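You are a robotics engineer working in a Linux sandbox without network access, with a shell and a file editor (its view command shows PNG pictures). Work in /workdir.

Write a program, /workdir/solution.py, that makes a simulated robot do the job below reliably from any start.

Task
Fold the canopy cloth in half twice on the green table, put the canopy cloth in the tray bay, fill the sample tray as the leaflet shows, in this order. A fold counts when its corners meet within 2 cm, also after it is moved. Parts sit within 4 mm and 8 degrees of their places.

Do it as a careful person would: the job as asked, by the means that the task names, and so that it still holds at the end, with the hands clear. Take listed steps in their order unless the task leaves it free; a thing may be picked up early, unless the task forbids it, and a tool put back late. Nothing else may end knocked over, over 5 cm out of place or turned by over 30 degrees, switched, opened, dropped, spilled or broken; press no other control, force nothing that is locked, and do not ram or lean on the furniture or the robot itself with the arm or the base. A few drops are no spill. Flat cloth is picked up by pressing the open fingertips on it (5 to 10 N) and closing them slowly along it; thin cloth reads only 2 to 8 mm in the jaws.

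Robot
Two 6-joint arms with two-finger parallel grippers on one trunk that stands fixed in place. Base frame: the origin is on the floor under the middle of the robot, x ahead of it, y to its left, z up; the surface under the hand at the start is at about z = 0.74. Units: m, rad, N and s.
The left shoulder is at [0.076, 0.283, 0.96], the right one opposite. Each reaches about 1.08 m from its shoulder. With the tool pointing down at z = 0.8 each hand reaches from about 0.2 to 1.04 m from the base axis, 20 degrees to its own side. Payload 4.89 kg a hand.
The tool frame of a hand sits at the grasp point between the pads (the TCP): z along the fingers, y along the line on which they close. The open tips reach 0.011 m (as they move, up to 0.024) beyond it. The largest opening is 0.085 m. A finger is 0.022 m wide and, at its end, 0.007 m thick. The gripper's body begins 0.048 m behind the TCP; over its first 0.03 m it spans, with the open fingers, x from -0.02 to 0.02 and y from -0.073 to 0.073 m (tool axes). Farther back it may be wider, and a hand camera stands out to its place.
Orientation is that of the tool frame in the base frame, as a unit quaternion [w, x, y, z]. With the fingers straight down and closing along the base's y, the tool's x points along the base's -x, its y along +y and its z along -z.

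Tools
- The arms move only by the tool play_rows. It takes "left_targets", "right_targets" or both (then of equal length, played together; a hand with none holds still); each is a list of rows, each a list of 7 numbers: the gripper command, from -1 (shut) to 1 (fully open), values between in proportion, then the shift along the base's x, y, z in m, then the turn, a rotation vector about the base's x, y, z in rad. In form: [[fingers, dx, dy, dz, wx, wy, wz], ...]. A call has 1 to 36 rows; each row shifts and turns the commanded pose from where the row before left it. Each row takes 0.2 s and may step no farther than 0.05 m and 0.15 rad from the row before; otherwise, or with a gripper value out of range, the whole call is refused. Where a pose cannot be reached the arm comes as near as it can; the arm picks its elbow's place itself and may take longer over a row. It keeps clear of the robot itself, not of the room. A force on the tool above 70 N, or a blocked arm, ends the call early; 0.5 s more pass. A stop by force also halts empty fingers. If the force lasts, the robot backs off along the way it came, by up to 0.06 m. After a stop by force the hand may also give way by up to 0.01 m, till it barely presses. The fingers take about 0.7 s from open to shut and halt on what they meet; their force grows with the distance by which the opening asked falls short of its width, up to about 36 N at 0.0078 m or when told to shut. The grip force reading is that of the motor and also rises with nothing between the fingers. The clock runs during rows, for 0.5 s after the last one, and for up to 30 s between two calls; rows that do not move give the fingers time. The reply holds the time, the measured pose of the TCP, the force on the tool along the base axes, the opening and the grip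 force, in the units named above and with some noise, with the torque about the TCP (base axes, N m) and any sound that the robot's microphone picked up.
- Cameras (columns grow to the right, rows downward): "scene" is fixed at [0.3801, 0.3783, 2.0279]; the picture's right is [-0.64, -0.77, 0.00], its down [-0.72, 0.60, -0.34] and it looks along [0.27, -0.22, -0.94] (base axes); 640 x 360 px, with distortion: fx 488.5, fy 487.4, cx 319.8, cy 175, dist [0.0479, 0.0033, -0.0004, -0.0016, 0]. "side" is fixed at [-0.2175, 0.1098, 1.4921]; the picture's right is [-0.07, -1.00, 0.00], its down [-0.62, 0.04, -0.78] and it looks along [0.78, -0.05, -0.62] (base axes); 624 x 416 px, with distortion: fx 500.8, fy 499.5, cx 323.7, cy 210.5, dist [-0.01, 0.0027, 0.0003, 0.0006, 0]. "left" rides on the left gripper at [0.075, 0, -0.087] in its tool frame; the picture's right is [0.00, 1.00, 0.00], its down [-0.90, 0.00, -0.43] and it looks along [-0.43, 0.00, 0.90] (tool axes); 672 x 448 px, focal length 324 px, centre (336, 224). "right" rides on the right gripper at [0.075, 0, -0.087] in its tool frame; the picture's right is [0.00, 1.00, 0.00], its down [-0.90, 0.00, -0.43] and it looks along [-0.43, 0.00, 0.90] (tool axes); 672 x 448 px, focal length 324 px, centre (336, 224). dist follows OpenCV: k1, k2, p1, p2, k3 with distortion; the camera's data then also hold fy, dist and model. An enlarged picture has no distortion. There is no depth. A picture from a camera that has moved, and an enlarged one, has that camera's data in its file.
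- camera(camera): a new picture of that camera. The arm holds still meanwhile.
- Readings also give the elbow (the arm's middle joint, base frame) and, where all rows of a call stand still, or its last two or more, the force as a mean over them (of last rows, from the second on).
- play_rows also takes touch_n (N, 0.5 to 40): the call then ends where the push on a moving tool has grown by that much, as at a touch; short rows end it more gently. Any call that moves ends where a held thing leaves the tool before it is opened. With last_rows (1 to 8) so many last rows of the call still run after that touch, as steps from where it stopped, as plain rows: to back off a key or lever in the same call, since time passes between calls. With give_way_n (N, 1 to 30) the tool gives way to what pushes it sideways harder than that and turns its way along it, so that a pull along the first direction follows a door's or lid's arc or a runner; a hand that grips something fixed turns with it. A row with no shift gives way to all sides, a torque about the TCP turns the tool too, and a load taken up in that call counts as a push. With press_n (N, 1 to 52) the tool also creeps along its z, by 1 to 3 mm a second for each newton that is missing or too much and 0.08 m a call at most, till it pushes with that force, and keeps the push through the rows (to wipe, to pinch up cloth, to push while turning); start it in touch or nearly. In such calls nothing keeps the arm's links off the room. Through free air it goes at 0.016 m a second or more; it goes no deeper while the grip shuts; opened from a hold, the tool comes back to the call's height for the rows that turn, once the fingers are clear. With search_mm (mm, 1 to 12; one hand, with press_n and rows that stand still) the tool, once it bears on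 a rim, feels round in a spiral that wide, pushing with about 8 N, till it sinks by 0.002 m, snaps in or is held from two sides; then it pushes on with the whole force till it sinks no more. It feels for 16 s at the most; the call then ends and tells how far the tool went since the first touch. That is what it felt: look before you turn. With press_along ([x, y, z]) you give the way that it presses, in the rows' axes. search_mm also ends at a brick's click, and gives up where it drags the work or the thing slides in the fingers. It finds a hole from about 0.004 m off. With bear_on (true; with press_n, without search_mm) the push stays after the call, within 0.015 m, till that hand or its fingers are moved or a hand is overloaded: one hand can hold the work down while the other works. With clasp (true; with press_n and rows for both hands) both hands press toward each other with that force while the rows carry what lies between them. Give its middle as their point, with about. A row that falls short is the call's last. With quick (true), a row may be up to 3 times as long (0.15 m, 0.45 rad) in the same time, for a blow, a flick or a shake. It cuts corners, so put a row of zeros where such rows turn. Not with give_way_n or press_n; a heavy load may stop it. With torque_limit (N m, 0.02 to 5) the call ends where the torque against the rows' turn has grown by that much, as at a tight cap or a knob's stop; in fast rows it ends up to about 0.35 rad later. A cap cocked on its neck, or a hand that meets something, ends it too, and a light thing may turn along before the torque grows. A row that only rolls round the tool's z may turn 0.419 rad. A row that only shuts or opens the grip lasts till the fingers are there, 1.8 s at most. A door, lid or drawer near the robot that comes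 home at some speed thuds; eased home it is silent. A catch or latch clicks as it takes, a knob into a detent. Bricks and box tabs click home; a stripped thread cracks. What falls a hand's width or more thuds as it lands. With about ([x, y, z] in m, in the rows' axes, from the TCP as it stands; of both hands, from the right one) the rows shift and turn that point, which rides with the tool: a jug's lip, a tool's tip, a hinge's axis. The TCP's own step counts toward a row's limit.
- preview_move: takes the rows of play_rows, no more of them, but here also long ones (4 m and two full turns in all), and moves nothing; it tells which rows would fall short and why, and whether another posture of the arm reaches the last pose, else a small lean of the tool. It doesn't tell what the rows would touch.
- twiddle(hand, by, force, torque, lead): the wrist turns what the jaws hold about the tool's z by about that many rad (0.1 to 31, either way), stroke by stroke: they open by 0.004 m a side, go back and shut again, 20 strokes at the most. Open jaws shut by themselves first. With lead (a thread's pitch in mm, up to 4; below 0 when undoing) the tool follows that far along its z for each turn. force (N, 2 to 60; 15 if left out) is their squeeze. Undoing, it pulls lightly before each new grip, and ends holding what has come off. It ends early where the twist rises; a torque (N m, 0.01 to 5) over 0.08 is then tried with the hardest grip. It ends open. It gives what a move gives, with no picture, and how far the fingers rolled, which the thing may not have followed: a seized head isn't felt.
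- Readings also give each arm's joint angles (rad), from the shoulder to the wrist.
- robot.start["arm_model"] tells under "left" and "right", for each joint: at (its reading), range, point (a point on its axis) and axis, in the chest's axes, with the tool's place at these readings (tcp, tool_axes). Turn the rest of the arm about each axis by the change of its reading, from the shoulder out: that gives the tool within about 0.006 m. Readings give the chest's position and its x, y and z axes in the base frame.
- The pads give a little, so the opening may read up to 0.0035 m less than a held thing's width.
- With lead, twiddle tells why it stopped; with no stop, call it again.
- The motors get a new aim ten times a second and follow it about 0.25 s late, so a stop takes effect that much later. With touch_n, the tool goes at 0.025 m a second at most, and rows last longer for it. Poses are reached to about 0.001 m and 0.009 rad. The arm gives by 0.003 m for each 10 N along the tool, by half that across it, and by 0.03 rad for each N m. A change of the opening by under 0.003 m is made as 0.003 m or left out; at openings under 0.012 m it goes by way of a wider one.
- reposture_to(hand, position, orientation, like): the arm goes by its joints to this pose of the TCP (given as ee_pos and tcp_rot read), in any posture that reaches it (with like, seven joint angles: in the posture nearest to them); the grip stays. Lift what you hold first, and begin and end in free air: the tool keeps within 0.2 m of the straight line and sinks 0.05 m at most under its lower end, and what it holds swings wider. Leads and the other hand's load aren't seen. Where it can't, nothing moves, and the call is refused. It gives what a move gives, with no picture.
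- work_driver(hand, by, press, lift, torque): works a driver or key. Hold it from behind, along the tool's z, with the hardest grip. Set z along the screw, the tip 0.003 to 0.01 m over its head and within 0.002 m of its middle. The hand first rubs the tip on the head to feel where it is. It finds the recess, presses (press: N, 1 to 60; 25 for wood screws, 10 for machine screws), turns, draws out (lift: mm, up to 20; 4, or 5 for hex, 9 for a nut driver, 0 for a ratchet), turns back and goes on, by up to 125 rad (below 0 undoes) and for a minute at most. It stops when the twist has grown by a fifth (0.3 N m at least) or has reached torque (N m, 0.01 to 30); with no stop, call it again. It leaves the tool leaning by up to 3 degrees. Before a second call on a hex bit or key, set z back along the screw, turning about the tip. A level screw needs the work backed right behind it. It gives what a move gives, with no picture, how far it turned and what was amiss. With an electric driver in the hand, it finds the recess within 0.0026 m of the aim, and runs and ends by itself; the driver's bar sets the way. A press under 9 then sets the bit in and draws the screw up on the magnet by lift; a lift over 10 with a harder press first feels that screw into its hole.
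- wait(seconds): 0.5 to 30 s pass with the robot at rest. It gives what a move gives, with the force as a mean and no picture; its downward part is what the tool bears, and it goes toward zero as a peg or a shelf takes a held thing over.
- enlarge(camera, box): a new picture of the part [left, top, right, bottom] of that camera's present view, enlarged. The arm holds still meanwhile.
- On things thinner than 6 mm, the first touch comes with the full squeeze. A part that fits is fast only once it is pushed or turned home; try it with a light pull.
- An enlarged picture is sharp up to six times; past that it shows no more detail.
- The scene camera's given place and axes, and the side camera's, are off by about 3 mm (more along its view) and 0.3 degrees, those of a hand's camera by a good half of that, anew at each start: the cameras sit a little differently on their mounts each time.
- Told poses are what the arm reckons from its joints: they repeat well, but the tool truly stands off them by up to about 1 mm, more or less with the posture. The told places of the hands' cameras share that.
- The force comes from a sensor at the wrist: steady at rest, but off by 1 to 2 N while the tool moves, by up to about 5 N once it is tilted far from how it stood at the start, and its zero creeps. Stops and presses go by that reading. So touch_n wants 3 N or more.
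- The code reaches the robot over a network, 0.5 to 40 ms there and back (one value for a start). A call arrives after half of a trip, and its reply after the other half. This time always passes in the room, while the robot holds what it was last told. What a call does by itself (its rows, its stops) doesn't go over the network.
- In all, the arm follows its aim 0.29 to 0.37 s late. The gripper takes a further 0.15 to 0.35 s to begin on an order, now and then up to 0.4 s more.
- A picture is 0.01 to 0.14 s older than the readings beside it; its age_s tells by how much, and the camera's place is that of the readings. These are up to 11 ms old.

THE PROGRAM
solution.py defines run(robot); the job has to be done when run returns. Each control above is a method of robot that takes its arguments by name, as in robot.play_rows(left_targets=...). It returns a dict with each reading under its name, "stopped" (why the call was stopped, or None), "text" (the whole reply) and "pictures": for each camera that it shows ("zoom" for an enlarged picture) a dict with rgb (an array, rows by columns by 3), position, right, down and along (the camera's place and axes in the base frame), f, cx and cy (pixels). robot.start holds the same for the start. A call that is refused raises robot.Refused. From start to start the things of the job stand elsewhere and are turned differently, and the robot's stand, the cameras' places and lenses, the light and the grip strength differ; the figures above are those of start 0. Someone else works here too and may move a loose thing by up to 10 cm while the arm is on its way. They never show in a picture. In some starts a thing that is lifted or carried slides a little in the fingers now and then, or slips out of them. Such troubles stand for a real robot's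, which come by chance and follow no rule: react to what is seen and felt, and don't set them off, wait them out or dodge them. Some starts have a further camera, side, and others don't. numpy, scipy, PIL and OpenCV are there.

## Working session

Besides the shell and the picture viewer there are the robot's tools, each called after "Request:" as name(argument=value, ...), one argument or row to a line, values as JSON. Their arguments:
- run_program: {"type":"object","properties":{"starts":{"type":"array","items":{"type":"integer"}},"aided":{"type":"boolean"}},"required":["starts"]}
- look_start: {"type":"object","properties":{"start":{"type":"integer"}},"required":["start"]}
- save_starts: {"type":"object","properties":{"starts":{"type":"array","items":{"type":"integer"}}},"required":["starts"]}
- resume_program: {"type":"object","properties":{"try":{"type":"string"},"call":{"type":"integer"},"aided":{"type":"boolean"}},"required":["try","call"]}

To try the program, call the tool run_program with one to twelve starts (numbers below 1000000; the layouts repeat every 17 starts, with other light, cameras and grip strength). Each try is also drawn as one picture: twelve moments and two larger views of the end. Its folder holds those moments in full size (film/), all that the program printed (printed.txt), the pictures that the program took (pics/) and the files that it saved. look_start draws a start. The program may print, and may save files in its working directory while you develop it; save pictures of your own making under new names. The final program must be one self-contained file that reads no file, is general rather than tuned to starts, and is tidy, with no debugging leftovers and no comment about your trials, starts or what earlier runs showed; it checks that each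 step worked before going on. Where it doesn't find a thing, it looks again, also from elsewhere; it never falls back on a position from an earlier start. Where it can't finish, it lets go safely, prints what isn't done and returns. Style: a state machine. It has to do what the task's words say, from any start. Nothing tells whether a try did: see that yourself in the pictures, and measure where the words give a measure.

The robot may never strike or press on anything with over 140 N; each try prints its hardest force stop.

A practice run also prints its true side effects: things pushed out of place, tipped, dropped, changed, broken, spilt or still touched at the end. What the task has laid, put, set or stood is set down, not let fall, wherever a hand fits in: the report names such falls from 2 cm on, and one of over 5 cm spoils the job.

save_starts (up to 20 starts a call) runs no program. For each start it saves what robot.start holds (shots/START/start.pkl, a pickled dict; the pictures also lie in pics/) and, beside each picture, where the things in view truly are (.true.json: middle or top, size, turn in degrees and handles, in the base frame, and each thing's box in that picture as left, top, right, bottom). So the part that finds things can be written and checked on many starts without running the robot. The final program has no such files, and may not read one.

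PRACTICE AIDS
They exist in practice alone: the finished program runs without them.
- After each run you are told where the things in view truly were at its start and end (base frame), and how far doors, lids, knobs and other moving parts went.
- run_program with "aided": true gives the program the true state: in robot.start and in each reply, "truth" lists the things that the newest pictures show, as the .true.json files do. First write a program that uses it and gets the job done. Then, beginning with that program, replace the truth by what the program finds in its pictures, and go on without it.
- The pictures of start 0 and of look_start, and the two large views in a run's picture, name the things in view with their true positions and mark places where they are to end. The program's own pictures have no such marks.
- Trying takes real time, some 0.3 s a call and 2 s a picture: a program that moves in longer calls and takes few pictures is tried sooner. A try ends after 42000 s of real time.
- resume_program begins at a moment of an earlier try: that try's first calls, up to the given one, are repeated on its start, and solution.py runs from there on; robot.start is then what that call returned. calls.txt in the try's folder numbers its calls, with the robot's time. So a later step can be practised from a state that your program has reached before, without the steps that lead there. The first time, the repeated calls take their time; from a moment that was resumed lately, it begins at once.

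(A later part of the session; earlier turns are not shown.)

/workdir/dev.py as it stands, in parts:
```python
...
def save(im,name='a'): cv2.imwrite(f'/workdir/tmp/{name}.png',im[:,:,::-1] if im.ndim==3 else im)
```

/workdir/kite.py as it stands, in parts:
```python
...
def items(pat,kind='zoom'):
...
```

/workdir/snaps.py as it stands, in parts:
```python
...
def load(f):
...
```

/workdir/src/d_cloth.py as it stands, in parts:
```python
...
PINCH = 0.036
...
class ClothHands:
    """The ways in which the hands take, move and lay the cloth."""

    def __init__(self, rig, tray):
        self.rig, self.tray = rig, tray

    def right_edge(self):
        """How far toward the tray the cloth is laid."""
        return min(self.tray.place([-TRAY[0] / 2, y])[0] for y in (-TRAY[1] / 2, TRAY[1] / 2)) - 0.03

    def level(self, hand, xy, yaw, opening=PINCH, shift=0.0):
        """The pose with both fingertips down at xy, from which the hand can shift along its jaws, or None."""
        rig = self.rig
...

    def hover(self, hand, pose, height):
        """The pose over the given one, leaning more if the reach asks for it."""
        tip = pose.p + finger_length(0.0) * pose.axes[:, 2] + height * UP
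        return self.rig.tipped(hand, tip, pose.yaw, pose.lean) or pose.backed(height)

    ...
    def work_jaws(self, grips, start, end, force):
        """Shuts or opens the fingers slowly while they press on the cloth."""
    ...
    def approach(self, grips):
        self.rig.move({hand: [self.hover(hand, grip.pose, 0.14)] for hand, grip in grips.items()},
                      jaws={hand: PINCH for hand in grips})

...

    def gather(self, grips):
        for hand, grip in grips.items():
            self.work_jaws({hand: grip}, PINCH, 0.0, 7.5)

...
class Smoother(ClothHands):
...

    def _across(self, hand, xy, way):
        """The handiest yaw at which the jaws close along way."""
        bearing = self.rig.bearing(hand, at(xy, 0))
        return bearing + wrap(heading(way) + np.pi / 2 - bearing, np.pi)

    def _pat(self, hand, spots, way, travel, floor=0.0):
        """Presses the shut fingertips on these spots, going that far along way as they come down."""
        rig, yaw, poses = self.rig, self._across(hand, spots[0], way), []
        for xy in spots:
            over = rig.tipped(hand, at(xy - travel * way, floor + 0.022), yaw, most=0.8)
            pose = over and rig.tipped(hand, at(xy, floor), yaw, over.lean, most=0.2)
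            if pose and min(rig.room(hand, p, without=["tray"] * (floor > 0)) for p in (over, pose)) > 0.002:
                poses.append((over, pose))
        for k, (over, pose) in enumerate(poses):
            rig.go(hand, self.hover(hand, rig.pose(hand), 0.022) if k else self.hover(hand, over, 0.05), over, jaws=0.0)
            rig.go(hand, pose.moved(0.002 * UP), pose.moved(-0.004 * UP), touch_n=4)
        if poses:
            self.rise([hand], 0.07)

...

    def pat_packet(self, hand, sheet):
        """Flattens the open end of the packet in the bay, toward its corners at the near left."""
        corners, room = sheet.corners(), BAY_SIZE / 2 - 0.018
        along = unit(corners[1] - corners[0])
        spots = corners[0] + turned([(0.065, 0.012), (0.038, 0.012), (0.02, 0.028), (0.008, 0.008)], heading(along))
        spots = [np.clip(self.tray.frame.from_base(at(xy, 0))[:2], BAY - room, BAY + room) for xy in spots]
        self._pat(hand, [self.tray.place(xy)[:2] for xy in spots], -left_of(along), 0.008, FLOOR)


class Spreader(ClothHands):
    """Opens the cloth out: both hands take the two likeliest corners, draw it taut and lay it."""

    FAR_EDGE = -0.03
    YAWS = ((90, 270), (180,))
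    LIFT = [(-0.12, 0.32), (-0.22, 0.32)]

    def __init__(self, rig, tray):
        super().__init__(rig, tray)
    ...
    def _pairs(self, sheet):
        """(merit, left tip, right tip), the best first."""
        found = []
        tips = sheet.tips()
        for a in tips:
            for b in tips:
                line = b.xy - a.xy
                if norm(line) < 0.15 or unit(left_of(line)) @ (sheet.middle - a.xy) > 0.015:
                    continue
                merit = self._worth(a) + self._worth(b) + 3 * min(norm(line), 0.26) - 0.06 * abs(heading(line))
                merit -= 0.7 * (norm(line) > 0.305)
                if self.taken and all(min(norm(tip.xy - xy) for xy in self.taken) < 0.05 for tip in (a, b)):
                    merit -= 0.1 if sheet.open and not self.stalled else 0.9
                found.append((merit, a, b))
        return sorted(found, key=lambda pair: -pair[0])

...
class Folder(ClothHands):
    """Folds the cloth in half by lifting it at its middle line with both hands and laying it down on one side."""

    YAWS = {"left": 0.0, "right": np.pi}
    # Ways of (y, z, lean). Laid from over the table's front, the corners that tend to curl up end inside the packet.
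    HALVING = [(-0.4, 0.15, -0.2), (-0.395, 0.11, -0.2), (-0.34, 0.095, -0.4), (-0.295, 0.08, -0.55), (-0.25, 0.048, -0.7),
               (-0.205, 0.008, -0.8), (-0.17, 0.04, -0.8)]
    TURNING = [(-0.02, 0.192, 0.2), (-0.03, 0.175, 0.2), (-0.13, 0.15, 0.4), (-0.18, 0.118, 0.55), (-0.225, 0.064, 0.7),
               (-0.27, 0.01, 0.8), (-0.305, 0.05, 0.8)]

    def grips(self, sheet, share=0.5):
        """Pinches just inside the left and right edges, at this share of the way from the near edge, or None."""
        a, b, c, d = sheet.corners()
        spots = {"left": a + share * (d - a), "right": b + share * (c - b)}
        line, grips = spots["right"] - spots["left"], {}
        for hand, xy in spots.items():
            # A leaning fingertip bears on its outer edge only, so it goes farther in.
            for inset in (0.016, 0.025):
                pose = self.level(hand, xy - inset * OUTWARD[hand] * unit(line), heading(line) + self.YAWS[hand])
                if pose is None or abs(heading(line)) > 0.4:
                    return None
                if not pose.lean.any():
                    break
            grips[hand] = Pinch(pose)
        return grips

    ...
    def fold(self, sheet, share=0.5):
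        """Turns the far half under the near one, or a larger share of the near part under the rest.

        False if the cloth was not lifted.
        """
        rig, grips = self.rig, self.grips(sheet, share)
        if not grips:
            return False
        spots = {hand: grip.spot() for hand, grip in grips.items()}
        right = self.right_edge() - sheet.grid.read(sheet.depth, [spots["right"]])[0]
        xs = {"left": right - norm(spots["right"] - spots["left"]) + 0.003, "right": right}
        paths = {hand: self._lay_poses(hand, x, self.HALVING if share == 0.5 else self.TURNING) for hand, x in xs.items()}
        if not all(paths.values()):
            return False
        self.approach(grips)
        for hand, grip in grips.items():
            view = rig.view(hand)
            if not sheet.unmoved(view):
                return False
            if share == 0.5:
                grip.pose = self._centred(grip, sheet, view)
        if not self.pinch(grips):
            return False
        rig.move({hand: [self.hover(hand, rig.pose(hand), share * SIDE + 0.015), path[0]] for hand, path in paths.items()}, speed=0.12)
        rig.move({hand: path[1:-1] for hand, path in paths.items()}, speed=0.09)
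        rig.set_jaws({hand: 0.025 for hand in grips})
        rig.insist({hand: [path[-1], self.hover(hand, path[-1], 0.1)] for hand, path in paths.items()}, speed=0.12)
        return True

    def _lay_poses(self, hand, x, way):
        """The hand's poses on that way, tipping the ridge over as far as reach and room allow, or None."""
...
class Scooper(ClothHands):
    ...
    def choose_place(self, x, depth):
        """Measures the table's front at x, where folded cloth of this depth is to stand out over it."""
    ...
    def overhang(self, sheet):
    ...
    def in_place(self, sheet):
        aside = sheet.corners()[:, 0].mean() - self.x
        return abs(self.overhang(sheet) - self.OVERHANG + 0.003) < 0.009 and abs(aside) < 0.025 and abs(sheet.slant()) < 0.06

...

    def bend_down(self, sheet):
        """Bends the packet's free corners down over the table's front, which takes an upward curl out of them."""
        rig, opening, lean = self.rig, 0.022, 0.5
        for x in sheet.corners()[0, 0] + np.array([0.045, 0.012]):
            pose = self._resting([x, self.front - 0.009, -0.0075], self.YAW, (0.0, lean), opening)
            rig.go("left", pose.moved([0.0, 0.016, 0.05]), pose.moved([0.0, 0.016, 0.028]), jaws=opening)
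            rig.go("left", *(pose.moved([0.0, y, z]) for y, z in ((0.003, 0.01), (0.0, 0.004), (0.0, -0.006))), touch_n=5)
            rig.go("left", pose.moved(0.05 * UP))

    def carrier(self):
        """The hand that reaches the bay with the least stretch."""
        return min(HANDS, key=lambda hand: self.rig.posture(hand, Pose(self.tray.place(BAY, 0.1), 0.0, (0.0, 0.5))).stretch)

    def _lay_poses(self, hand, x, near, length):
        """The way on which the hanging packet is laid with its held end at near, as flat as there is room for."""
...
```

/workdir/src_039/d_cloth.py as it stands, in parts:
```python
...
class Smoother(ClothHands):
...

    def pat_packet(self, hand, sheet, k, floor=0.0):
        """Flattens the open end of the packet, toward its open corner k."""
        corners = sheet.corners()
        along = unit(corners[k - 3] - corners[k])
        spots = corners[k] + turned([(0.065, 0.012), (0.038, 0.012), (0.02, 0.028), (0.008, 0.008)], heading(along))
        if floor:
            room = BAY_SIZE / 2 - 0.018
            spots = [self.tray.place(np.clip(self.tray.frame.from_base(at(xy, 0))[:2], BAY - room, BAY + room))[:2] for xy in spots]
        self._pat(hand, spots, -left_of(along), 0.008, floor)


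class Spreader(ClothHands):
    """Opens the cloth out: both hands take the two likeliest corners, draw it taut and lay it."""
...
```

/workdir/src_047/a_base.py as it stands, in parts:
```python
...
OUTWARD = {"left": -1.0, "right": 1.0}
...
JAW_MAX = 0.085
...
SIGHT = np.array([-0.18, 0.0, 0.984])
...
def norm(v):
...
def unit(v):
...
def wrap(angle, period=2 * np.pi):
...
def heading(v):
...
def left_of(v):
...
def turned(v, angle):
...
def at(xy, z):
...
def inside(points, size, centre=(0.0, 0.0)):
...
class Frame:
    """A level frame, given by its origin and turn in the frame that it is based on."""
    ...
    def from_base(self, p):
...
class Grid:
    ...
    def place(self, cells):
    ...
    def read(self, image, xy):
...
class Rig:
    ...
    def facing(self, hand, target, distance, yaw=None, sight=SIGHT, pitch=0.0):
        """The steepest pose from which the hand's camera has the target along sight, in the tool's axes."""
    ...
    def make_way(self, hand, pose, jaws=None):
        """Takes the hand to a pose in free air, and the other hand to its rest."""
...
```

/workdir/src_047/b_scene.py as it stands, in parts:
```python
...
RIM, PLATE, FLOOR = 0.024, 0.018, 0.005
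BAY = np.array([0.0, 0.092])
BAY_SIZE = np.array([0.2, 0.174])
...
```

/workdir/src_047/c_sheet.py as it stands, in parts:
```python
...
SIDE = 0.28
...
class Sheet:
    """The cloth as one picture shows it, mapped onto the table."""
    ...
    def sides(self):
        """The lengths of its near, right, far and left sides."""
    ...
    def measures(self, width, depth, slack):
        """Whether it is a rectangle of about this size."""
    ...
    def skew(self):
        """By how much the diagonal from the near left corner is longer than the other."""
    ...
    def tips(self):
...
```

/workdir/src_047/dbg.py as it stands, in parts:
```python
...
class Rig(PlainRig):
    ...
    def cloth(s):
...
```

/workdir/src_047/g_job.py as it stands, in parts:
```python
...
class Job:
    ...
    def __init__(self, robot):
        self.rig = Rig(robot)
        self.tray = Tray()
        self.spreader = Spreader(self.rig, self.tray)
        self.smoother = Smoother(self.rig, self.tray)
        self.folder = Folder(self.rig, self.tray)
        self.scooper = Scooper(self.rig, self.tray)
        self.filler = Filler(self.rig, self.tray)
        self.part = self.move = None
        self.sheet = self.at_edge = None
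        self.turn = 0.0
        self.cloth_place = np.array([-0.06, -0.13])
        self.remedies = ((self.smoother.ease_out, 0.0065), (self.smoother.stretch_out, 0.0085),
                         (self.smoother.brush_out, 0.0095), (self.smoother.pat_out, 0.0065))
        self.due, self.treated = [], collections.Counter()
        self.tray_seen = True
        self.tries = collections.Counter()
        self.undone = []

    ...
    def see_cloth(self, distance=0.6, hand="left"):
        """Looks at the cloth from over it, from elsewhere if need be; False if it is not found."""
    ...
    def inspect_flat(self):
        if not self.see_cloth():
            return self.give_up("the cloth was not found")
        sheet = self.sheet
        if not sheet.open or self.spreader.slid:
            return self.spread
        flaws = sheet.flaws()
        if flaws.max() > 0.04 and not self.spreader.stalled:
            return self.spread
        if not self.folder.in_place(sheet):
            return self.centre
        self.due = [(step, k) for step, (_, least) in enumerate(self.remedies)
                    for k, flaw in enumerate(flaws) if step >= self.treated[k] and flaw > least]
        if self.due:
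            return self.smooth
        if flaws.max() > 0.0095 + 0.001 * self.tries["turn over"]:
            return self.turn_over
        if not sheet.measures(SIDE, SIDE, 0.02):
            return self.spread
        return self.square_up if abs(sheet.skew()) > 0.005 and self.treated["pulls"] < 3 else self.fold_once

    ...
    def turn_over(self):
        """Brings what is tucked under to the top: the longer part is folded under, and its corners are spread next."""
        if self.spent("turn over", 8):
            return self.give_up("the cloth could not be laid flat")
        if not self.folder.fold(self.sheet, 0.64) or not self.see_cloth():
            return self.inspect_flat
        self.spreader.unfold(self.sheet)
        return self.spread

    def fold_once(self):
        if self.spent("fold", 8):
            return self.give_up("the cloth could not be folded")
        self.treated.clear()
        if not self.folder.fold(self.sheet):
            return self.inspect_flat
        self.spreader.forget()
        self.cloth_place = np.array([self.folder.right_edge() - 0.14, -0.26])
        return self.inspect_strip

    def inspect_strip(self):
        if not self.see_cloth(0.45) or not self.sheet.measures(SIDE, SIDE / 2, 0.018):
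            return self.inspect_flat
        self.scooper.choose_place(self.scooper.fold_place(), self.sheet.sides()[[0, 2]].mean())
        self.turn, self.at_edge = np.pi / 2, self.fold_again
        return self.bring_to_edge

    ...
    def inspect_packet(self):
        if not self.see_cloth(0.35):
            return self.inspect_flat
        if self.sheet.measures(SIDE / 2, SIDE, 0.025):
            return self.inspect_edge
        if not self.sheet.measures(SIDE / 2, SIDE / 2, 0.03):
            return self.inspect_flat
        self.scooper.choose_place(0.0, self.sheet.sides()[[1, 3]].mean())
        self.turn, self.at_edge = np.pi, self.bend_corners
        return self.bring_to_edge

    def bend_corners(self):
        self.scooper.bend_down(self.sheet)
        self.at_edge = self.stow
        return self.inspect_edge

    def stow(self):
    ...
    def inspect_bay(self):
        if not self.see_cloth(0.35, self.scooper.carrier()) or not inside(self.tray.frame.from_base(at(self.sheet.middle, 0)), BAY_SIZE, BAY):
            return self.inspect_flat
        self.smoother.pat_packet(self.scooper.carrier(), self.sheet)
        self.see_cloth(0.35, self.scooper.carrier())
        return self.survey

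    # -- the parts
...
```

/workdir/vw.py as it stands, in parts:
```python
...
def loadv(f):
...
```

View /workdir/tmp/a.png

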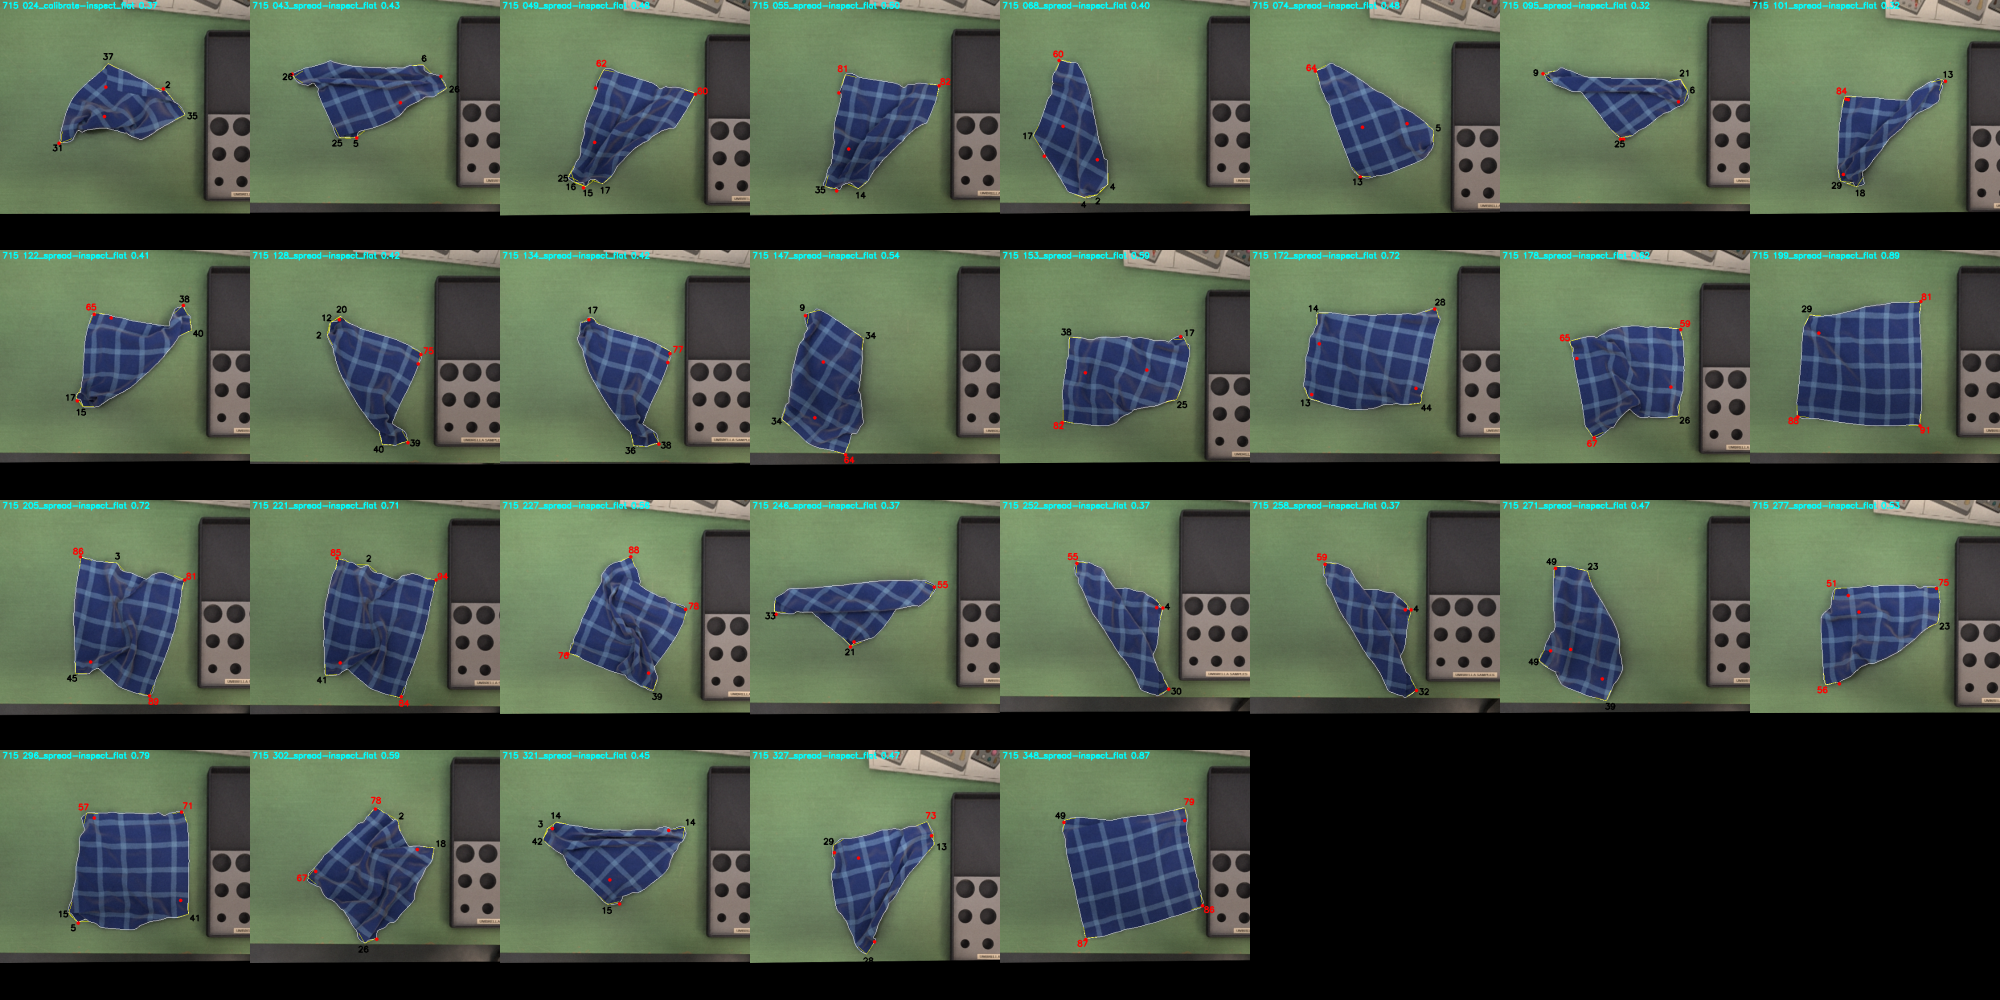

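```bash
cd /workdir; cat > t41.py <<'E'
from snaps import *
R=[]
for f in sorted(glob.glob('runs/04[237]_start*/snap_*spread-inspect_flat.pkl')+glob.glob('runs/039_start*/snap_*spread-inspect_flat.pkl')):
    try: sh,C=load(f)
    except Exception: continue
    if not sh.found or C is None: continue
    T=sh.tips();r,c=np.nonzero(sh.mask[::5,::5]);P=sh.grid.place(5*np.column_stack([c,r]))
    I=[(t,np.linalg.norm(C[:,:2]-t.xy,axis=1).argmin()) for t in T if np.sort(np.linalg.norm(C[:,:2]-t.xy,axis=1))[0]<.03 and np.sort(np.linalg.norm(C[:,:2]-t.xy,axis=1))[1]>.04]
    for (a,i),(b,j) in itertools.combinations(I,2):
        if i==j or norm(a.xy-b.xy)<.15: continue
        s=((P-a.xy)@left_of(unit(b.xy-a.xy))>0).mean();R.append((norm(a.xy-b.xy),min(s,1-s),(i-j)%2,abs((sh.middle-a.xy)@left_of(unit(b.xy-a.xy))),sh.area/.0784))
R=np.array(R);np.save('tmp/pairs.npy',R)
D=[.15,.2,.24,.27,.285,.295,.305,.32,.5]
for col,S in ((1,[0,.03,.08,.15,.25,.35,.51]),(3,[0,.01,.02,.035,.05,.07,.2])):
  print(S)
  for d0,d1 in zip(D,D[1:]):
    print('%.3f'%d0,*['%3d/%3d'%(R[m,2].sum(),m.sum()) for s0,s1 in zip(S,S[1:]) for m in [(R[:,0]>=d0)&(R[:,0]<d1)&(R[:,col]>=s0)&(R[:,col]<s1)]])
E
python t41.py
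```

```text
[0, 0.03, 0.08, 0.15, 0.25, 0.35, 0.51]
0.150  86/ 89   6/  7   6/  6   5/  5   2/  2   1/  1
0.200  88/ 95  34/ 35  10/ 10   2/  2   4/  7   5/ 12
0.240 176/181  49/ 51  22/ 24  12/ 13  11/ 17   8/ 14
0.270 252/252  39/ 40   6/  8   1/  5   2/  4   0/  7
0.285   0/  1   0/  1   0/  1   0/  0   0/  1   0/  5
0.295   0/  0   0/  0   0/  0   0/  0   0/  1   1/ 12
0.305   0/  1   0/  2   0/  2   0/  0   0/  8   0/ 27
0.320   0/  3   0/  6   0/ 13   0/ 16   0/ 28   0/242
[0, 0.01, 0.02, 0.035, 0.05, 0.07, 0.2]
0.150   1/  1   0/  0   1/  1   7/  7   2/  4  95/ 97
0.200   0/  3   0/  6   4/  5   8/  8   8/  8 123/131
0.240   3/  6   4/  6   8/ 15   8/ 11  23/ 23 232/239
0.270   0/  4   0/  1   1/  4   1/  4   6/  9 292/294
0.285   0/  4   0/  1   0/  1   0/  0   0/  1   0/  2
0.295   1/  5   0/  4   0/  3   0/  1   0/  0   0/  0
0.305   0/ 12   0/  8   0/ 13   0/  4   0/  2   0/  1
0.320   0/181   0/ 43   0/ 37   0/ 25   0/ 22   0/  0
```

```bash
cd /workdir; python - <<'E'
import re
s=open('src/d_cloth.py').read()
def rep(a,b,n=1):
    global s
    assert s.count(a)>=1,a
    s=s.replace(a,b) if n==0 else s.replace(a,b,n)
rep('''    """The ways in which the hands take, move and lay the cloth."""
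''','''    """The ways in which the hands take, move and lay the cloth."""

    OPENING = PINCH
''')
rep("jaws={hand: PINCH for hand in grips})","jaws={hand: self.OPENING for hand in grips})")
rep("self.work_jaws({hand: grip}, PINCH, 0.0, 7.5)","self.work_jaws({hand: grip}, self.OPENING, 0.0, 7.5)")
# _across to the base class
acr='''    def _across(self, hand, xy, way):
        """The handiest yaw at which the jaws close along way."""
        bearing = self.rig.bearing(hand, at(xy, 0))
        return bearing + wrap(heading(way) + np.pi / 2 - bearing, np.pi)

'''
rep(acr,'')
rep('''    def hover(self, hand, pose, height):''',acr.replace('_across','across')+'''    def hover(self, hand, pose, height):''')
rep('self._across(','self.across(',0)
i=s.index('    def pat_packet');j=s.index('class Spreader')
s=s[:i]+'''    def pat_packet(self, hand, sheet, k, floor=0.0):
        """Flattens the end of the packet that was turned over, toward its free corners at k."""
        corners, room = sheet.corners(), BAY_SIZE / 2 - 0.018
        along = unit(corners[k + 1] - corners[k])
        spots = corners[k] + turned([(0.065, 0.012), (0.038, 0.012), (0.02, 0.028), (0.008, 0.008)], heading(along))
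        if floor:
            spots = [np.clip(self.tray.frame.from_base(at(xy, 0))[:2], BAY - room, BAY + room) for xy in spots]
            spots = [self.tray.place(xy)[:2] for xy in spots]
        self._pat(hand, spots, -left_of(along), 0.008, floor)


'''+s[j:]
rep('''                if norm(line) < 0.15 or unit(left_of(line)) @ (sheet.middle - a.xy) > 0.015:
                    continue
''','''                aside = unit(left_of(line)) @ (a.xy - sheet.middle)
                if norm(line) < 0.15 or aside < -0.015:
                    continue
                diagonal = norm(line) > np.interp(aside, [0.0, 0.03, 0.06], [0.2, 0.265, SIDE + 0.007])
''')
rep("merit -= 0.7 * (norm(line) > 0.305)","merit -= 0.7 * diagonal")
i=s.index('    # Ways of (y, z, lean).');j=s.index('    def grips(self, sheet, share=0.5)')
s=s[:i]+'''    OPENING = 0.028
    # Ways of (y, z, lean) on which the far or the near half of the hanging cloth comes to lie underneath.
    FAR_UNDER = [(-0.4, 0.15, -0.2), (-0.395, 0.11, -0.2), (-0.34, 0.095, -0.4), (-0.295, 0.08, -0.55),
                 (-0.25, 0.048, -0.7), (-0.205, 0.008, -0.8), (-0.17, 0.04, -0.8)]
    NEAR_UNDER = [(-0.02, 0.15, 0.2), (-0.03, 0.137, 0.2), (-0.13, 0.117, 0.4), (-0.18, 0.092, 0.55),
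                  (-0.225, 0.05, 0.7), (-0.27, 0.008, 0.8), (-0.305, 0.04, 0.8)]

'''+s[j:]
rep("pose = self.level(hand, xy - inset * OUTWARD[hand] * unit(line), heading(line) + self.YAWS[hand])","pose = self.level(hand, xy - inset * OUTWARD[hand] * unit(line), heading(line) + self.YAWS[hand])")
i=s.index('    def gather(self, grips):\n        """Both hands raise');j=s.index('        rig, grips = self.rig, self.grips(sheet, share)')
s=s[:i]+'''    def corner_height(self, sheet, k):
        """How high the corner stands, from how far out it seems to lie when seen from either side."""
        rig, corners, seen = self.rig, sheet.corners(), []
        out = unit(corners[k] - corners[k - 2])
        for side in (-0.65, 0.65):
            sight = unit(SIGHT + [0.0, side, 0.0])
            rig.make_way("left", rig.facing("left", at(corners[k], 0), 0.26, self.across("left", corners[k], out), sight), JAW_MAX)
            view = rig.view("left")
            patch = Sheet(view, corners[k] - 0.03 * out, 0.08, self.tray, 0.0)
            if not patch.found:
                return np.inf
            tip = (patch.outline @ out).max()
            seen.append((tip, (tip - view.eye[:2] @ out) / view.eye[2]))
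        shift, slope = np.subtract(*seen)
        return shift / slope

    def gather(self, grips):
        self.work_jaws(grips, self.OPENING, 0.0, 7)

    def fold(self, sheet, way, share=0.5):
        """Lifts the cloth at this share from its near edge and lays it on that way; False if it was not lifted."""
'''+s[j:]
rep("paths = {hand: self._lay_poses(hand, x, self.HALVING if share == 0.5 else self.TURNING) for hand, x in xs.items()}",
    "paths = {hand: self._lay_poses(hand, x, np.multiply(way, [1, 2 * share, 1])) for hand, x in xs.items()}")
i=s.index('    def bend_down');j=s.index('    def carrier')
s=s[:i]+s[j:]
rep("abs(self.overhang(sheet) - self.OVERHANG + 0.003) < 0.009","abs(self.overhang(sheet) - self.OVERHANG + 0.001) < 0.007")
open('src/d_cloth.py','w').write(s)

s=open('src/g_job.py').read()
rep('''        return self.square_up if abs(sheet.skew()) > 0.005 and self.treated["pulls"] < 3 else self.fold_once''',
'''        return self.square_up if abs(sheet.skew()) > 0.005 and self.treated["pulls"] < 3 else self.choose_fold''')
rep("if not self.folder.fold(self.sheet, 0.64) or","if not self.folder.fold(self.sheet, Folder.NEAR_UNDER, 0.64) or")
rep('''    def fold_once(self):''','''    def choose_fold(self):
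        """The corner that ends on top of the packet has nothing to hold it down, so it must lie flat by itself."""
        for corner, way, turn in ((3, Folder.FAR_UNDER, np.pi / 2), (1, Folder.NEAR_UNDER, -np.pi / 2)):
            if self.folder.corner_height(self.sheet, corner) < 0.0035 + 0.001 * self.tries["turn over"]:
                self.way, self.turn = way, turn
                return self.fold_once
        return self.turn_over

    def fold_once(self):''')
rep("if not self.folder.fold(self.sheet):","if not self.folder.fold(self.sheet, self.way):")
rep("self.cloth_place = np.array([self.folder.right_edge() - 0.14, -0.26])","self.cloth_place = np.array([self.folder.right_edge() - 0.14, -0.235])")
rep("self.turn, self.at_edge = np.pi / 2, self.fold_again","self.at_edge = self.fold_again")
rep("self.sheet = self.at_edge = None","self.sheet = self.way = self.at_edge = None")
rep('''        if not self.sheet.measures(SIDE / 2, SIDE / 2, 0.03):
            return self.inspect_flat
        self.scooper.choose_place(0.0, self.sheet.sides()[[1, 3]].mean())
        self.turn, self.at_edge = np.pi, self.bend_corners
        return self.bring_to_edge

    def bend_corners(self):
        self.scooper.bend_down(self.sheet)
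        self.at_edge = self.stow
        return self.inspect_edge
''','''        return self.pat_packet if self.sheet.measures(SIDE / 2, SIDE / 2, 0.025) else self.inspect_flat

    def pat_packet(self):
        self.smoother.pat_packet("left", self.sheet, 2)
        if not self.see_cloth(0.35) or not self.sheet.measures(SIDE / 2, SIDE / 2, 0.015):
            return self.inspect_flat
        self.scooper.choose_place(0.0, self.sheet.sides()[[1, 3]].mean())
        self.turn, self.at_edge = np.pi, self.stow
        return self.bring_to_edge
''')
rep('''        self.smoother.pat_packet(self.scooper.carrier(), self.sheet)
        self.see_cloth(0.35, self.scooper.carrier())
        return self.survey
''','''        self.smoother.pat_packet(hand, self.sheet, 0, FLOOR)
        return self.survey if self.see_cloth(0.35, hand) and self.stowed() else self.inspect_flat

    def stowed(self):
        corners = self.tray.frame.from_base([at(xy, 0) for xy in self.sheet.corners()])
        return inside(corners, BAY_SIZE + 0.012, BAY).all() and self.sheet.measures(SIDE / 2, SIDE / 2, 0.017)
''')
rep('''        if not self.see_cloth(0.35, self.scooper.carrier()) or not inside(self.tray.frame.from_base(at(self.sheet.middle, 0)), BAY_SIZE, BAY):
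''','''        hand = self.scooper.carrier()
        if not self.see_cloth(0.35, hand) or not self.stowed():
''')
open('src/g_job.py','w').write(s)
E
cat > t42.py <<'E'
from snaps import *
for f in sorted(glob.glob('runs/04[237]_start*/snap_*inspect_bay.pkl')):
    sh,C=load(f);c=sh.corners()*1000-[225,-26];print(f[5:26],c.min(0).round(),c.max(0).round(),(sh.sides()*1000).round(),sh.measures(.14,.14,.017),round(sh.area/.14**2,2))
E
python t42.py | awk 'NR%2==1'
```

```text
042_start510/snap_324 [-76. -83.] [72. 66.] [143. 148. 146. 144.] True 1.09
042_start511/snap_240 [-75. -54.] [71. 92.] [144. 145. 145. 142.] True 1.08
042_start512/snap_184 [-77. -72.] [66. 77.] [143. 144. 143. 149.] True 1.08
042_start513/snap_248 [-76. -67.] [76. 83.] [150. 141. 148. 150.] True 1.12
042_start514/snap_185 [-71. -67.] [78. 86.] [145. 152. 148. 144.] True 1.12
042_start515/snap_411 [-76. -70.] [75. 83.] [140. 148. 149. 145.] True 1.1
042_start516/snap_267 [-72. -73.] [78. 74.] [143. 139. 143. 144.] True 1.05
042_start517/snap_233 [-74. -69.] [76. 77.] [130. 145. 147. 144.] True 1.06
042_start518/snap_322 [-74. -69.] [68. 79.] [141. 144. 142. 148.] True 1.08
042_start521/snap_254 [-75. -67.] [73. 77.] [147. 144. 144. 141.] True 1.08
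042_start523/snap_471 [-72. -67.] [74. 80.] [141. 147. 146. 139.] True 1.05
042_start526/snap_357 [-80. -57.] [76. 95.] [151. 152. 145. 137.] True 1.1
043_start612/snap_347 [-77. -63.] [74. 87.] [145. 143. 146. 145.] True 1.09
043_start613/snap_281 [-75. -64.] [69. 83.] [144. 143. 144. 147.] True 1.08
043_start614/snap_162 [-77. -75.] [68. 70.] [144. 144. 145. 144.] True 1.07
043_start616/snap_195 [-70. -69.] [73. 77.] [141. 136. 143. 146.] True 1.04
043_start617/snap_493 [-71. -60.] [75. 87.] [143. 143. 146. 147.] True 1.08
043_start619/snap_240 [-74. -63.] [73. 88.] [143. 149. 145. 144.] True 1.09
043_start621/snap_247 [-65. -57.] [78. 90.] [143. 144. 143. 145.] True 1.07
043_start622/snap_314 [-77. -82.] [71. 69.] [149. 145. 143. 150.] True 1.11
043_start624/snap_217 [-77. -79.] [76. 76.] [147. 146. 146. 145.] True 1.1
043_start626/snap_166 [-71. -78.] [75. 71.] [146. 146. 146. 143.] True 1.09
043_start627/snap_226 [-77. -61.] [71. 88.] [142. 145. 148. 146.] True 1.09
047_start714/snap_343 [-143.  -87.] [ 59. 134.] [183. 156. 155. 112.] False 1.15
047_start717/snap_380 [-78. -58.] [ 72. 101.] [138. 146. 144. 151.] True 1.08
047_start719/snap_282 [-76. -61.] [71. 92.] [134. 148. 147. 143.] True 1.05
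047_start720/snap_349 [-82. -64.] [74. 96.] [140. 161. 157. 130.] False 1.12
047_start721/snap_215 [-77. -73.] [71. 75.] [145. 146. 148. 148.] True 1.11
047_start722/snap_412 [-79. -68.] [74. 83.] [146. 148. 146. 142.] True 1.09
047_start723/snap_273 [-80. -66.] [67. 81.] [145. 146. 148. 147.] True 1.1
047_start725/snap_406 [-84. -60.] [64. 87.] [139. 145. 148. 145.] True 1.07
047_start727/snap_195 [-71. -79.] [75. 72.] [142. 146. 146. 151.] True 1.11
047_start728/snap_181 [-77. -71.] [69. 75.] [146. 146. 146. 146.] True 1.1
047_start730/snap_305 [-74. -70.] [73. 81.] [145. 147. 145. 147.] True 1.1
```

```bash
cd /workdir; cat > t42.py <<'E'
from snaps import *
from vw import loadv
R=[]
for f in sorted(glob.glob('runs/04[237]_start*/snap_*inspect_bay.pkl'))[1::2]:
    sh,C=load(f);v,T,P=loadv(glob.glob(f[:18]+'view_'+f[23:26]+'*')[0]);t=T['sample tray'];yaw=pickle.load(open(glob.glob(f[:18]+'view_'+f[23:26]+'*')[0],'rb'))[2]
    F=Frame(t['centre'],np.radians(t['yaw'])-yaw);c=(F.from_base([at(p,0) for p in sh.corners()])[:,:2]-BAY)*1000
    if sh.measures(.14,.14,.017): R.append([*c.min(0),*c.max(0),(T['canopy cloth']['top_z']-.74)*1000])
R=np.array(R);print(R.mean(0).round(),R.min(0).round(),R.max(0).round())
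E
python t42.py
```

```text
[-78. -76.  71.  76.  23.] [-89. -90.  63.  67.  17.] [-73. -69.  81.  82.  30.]
```

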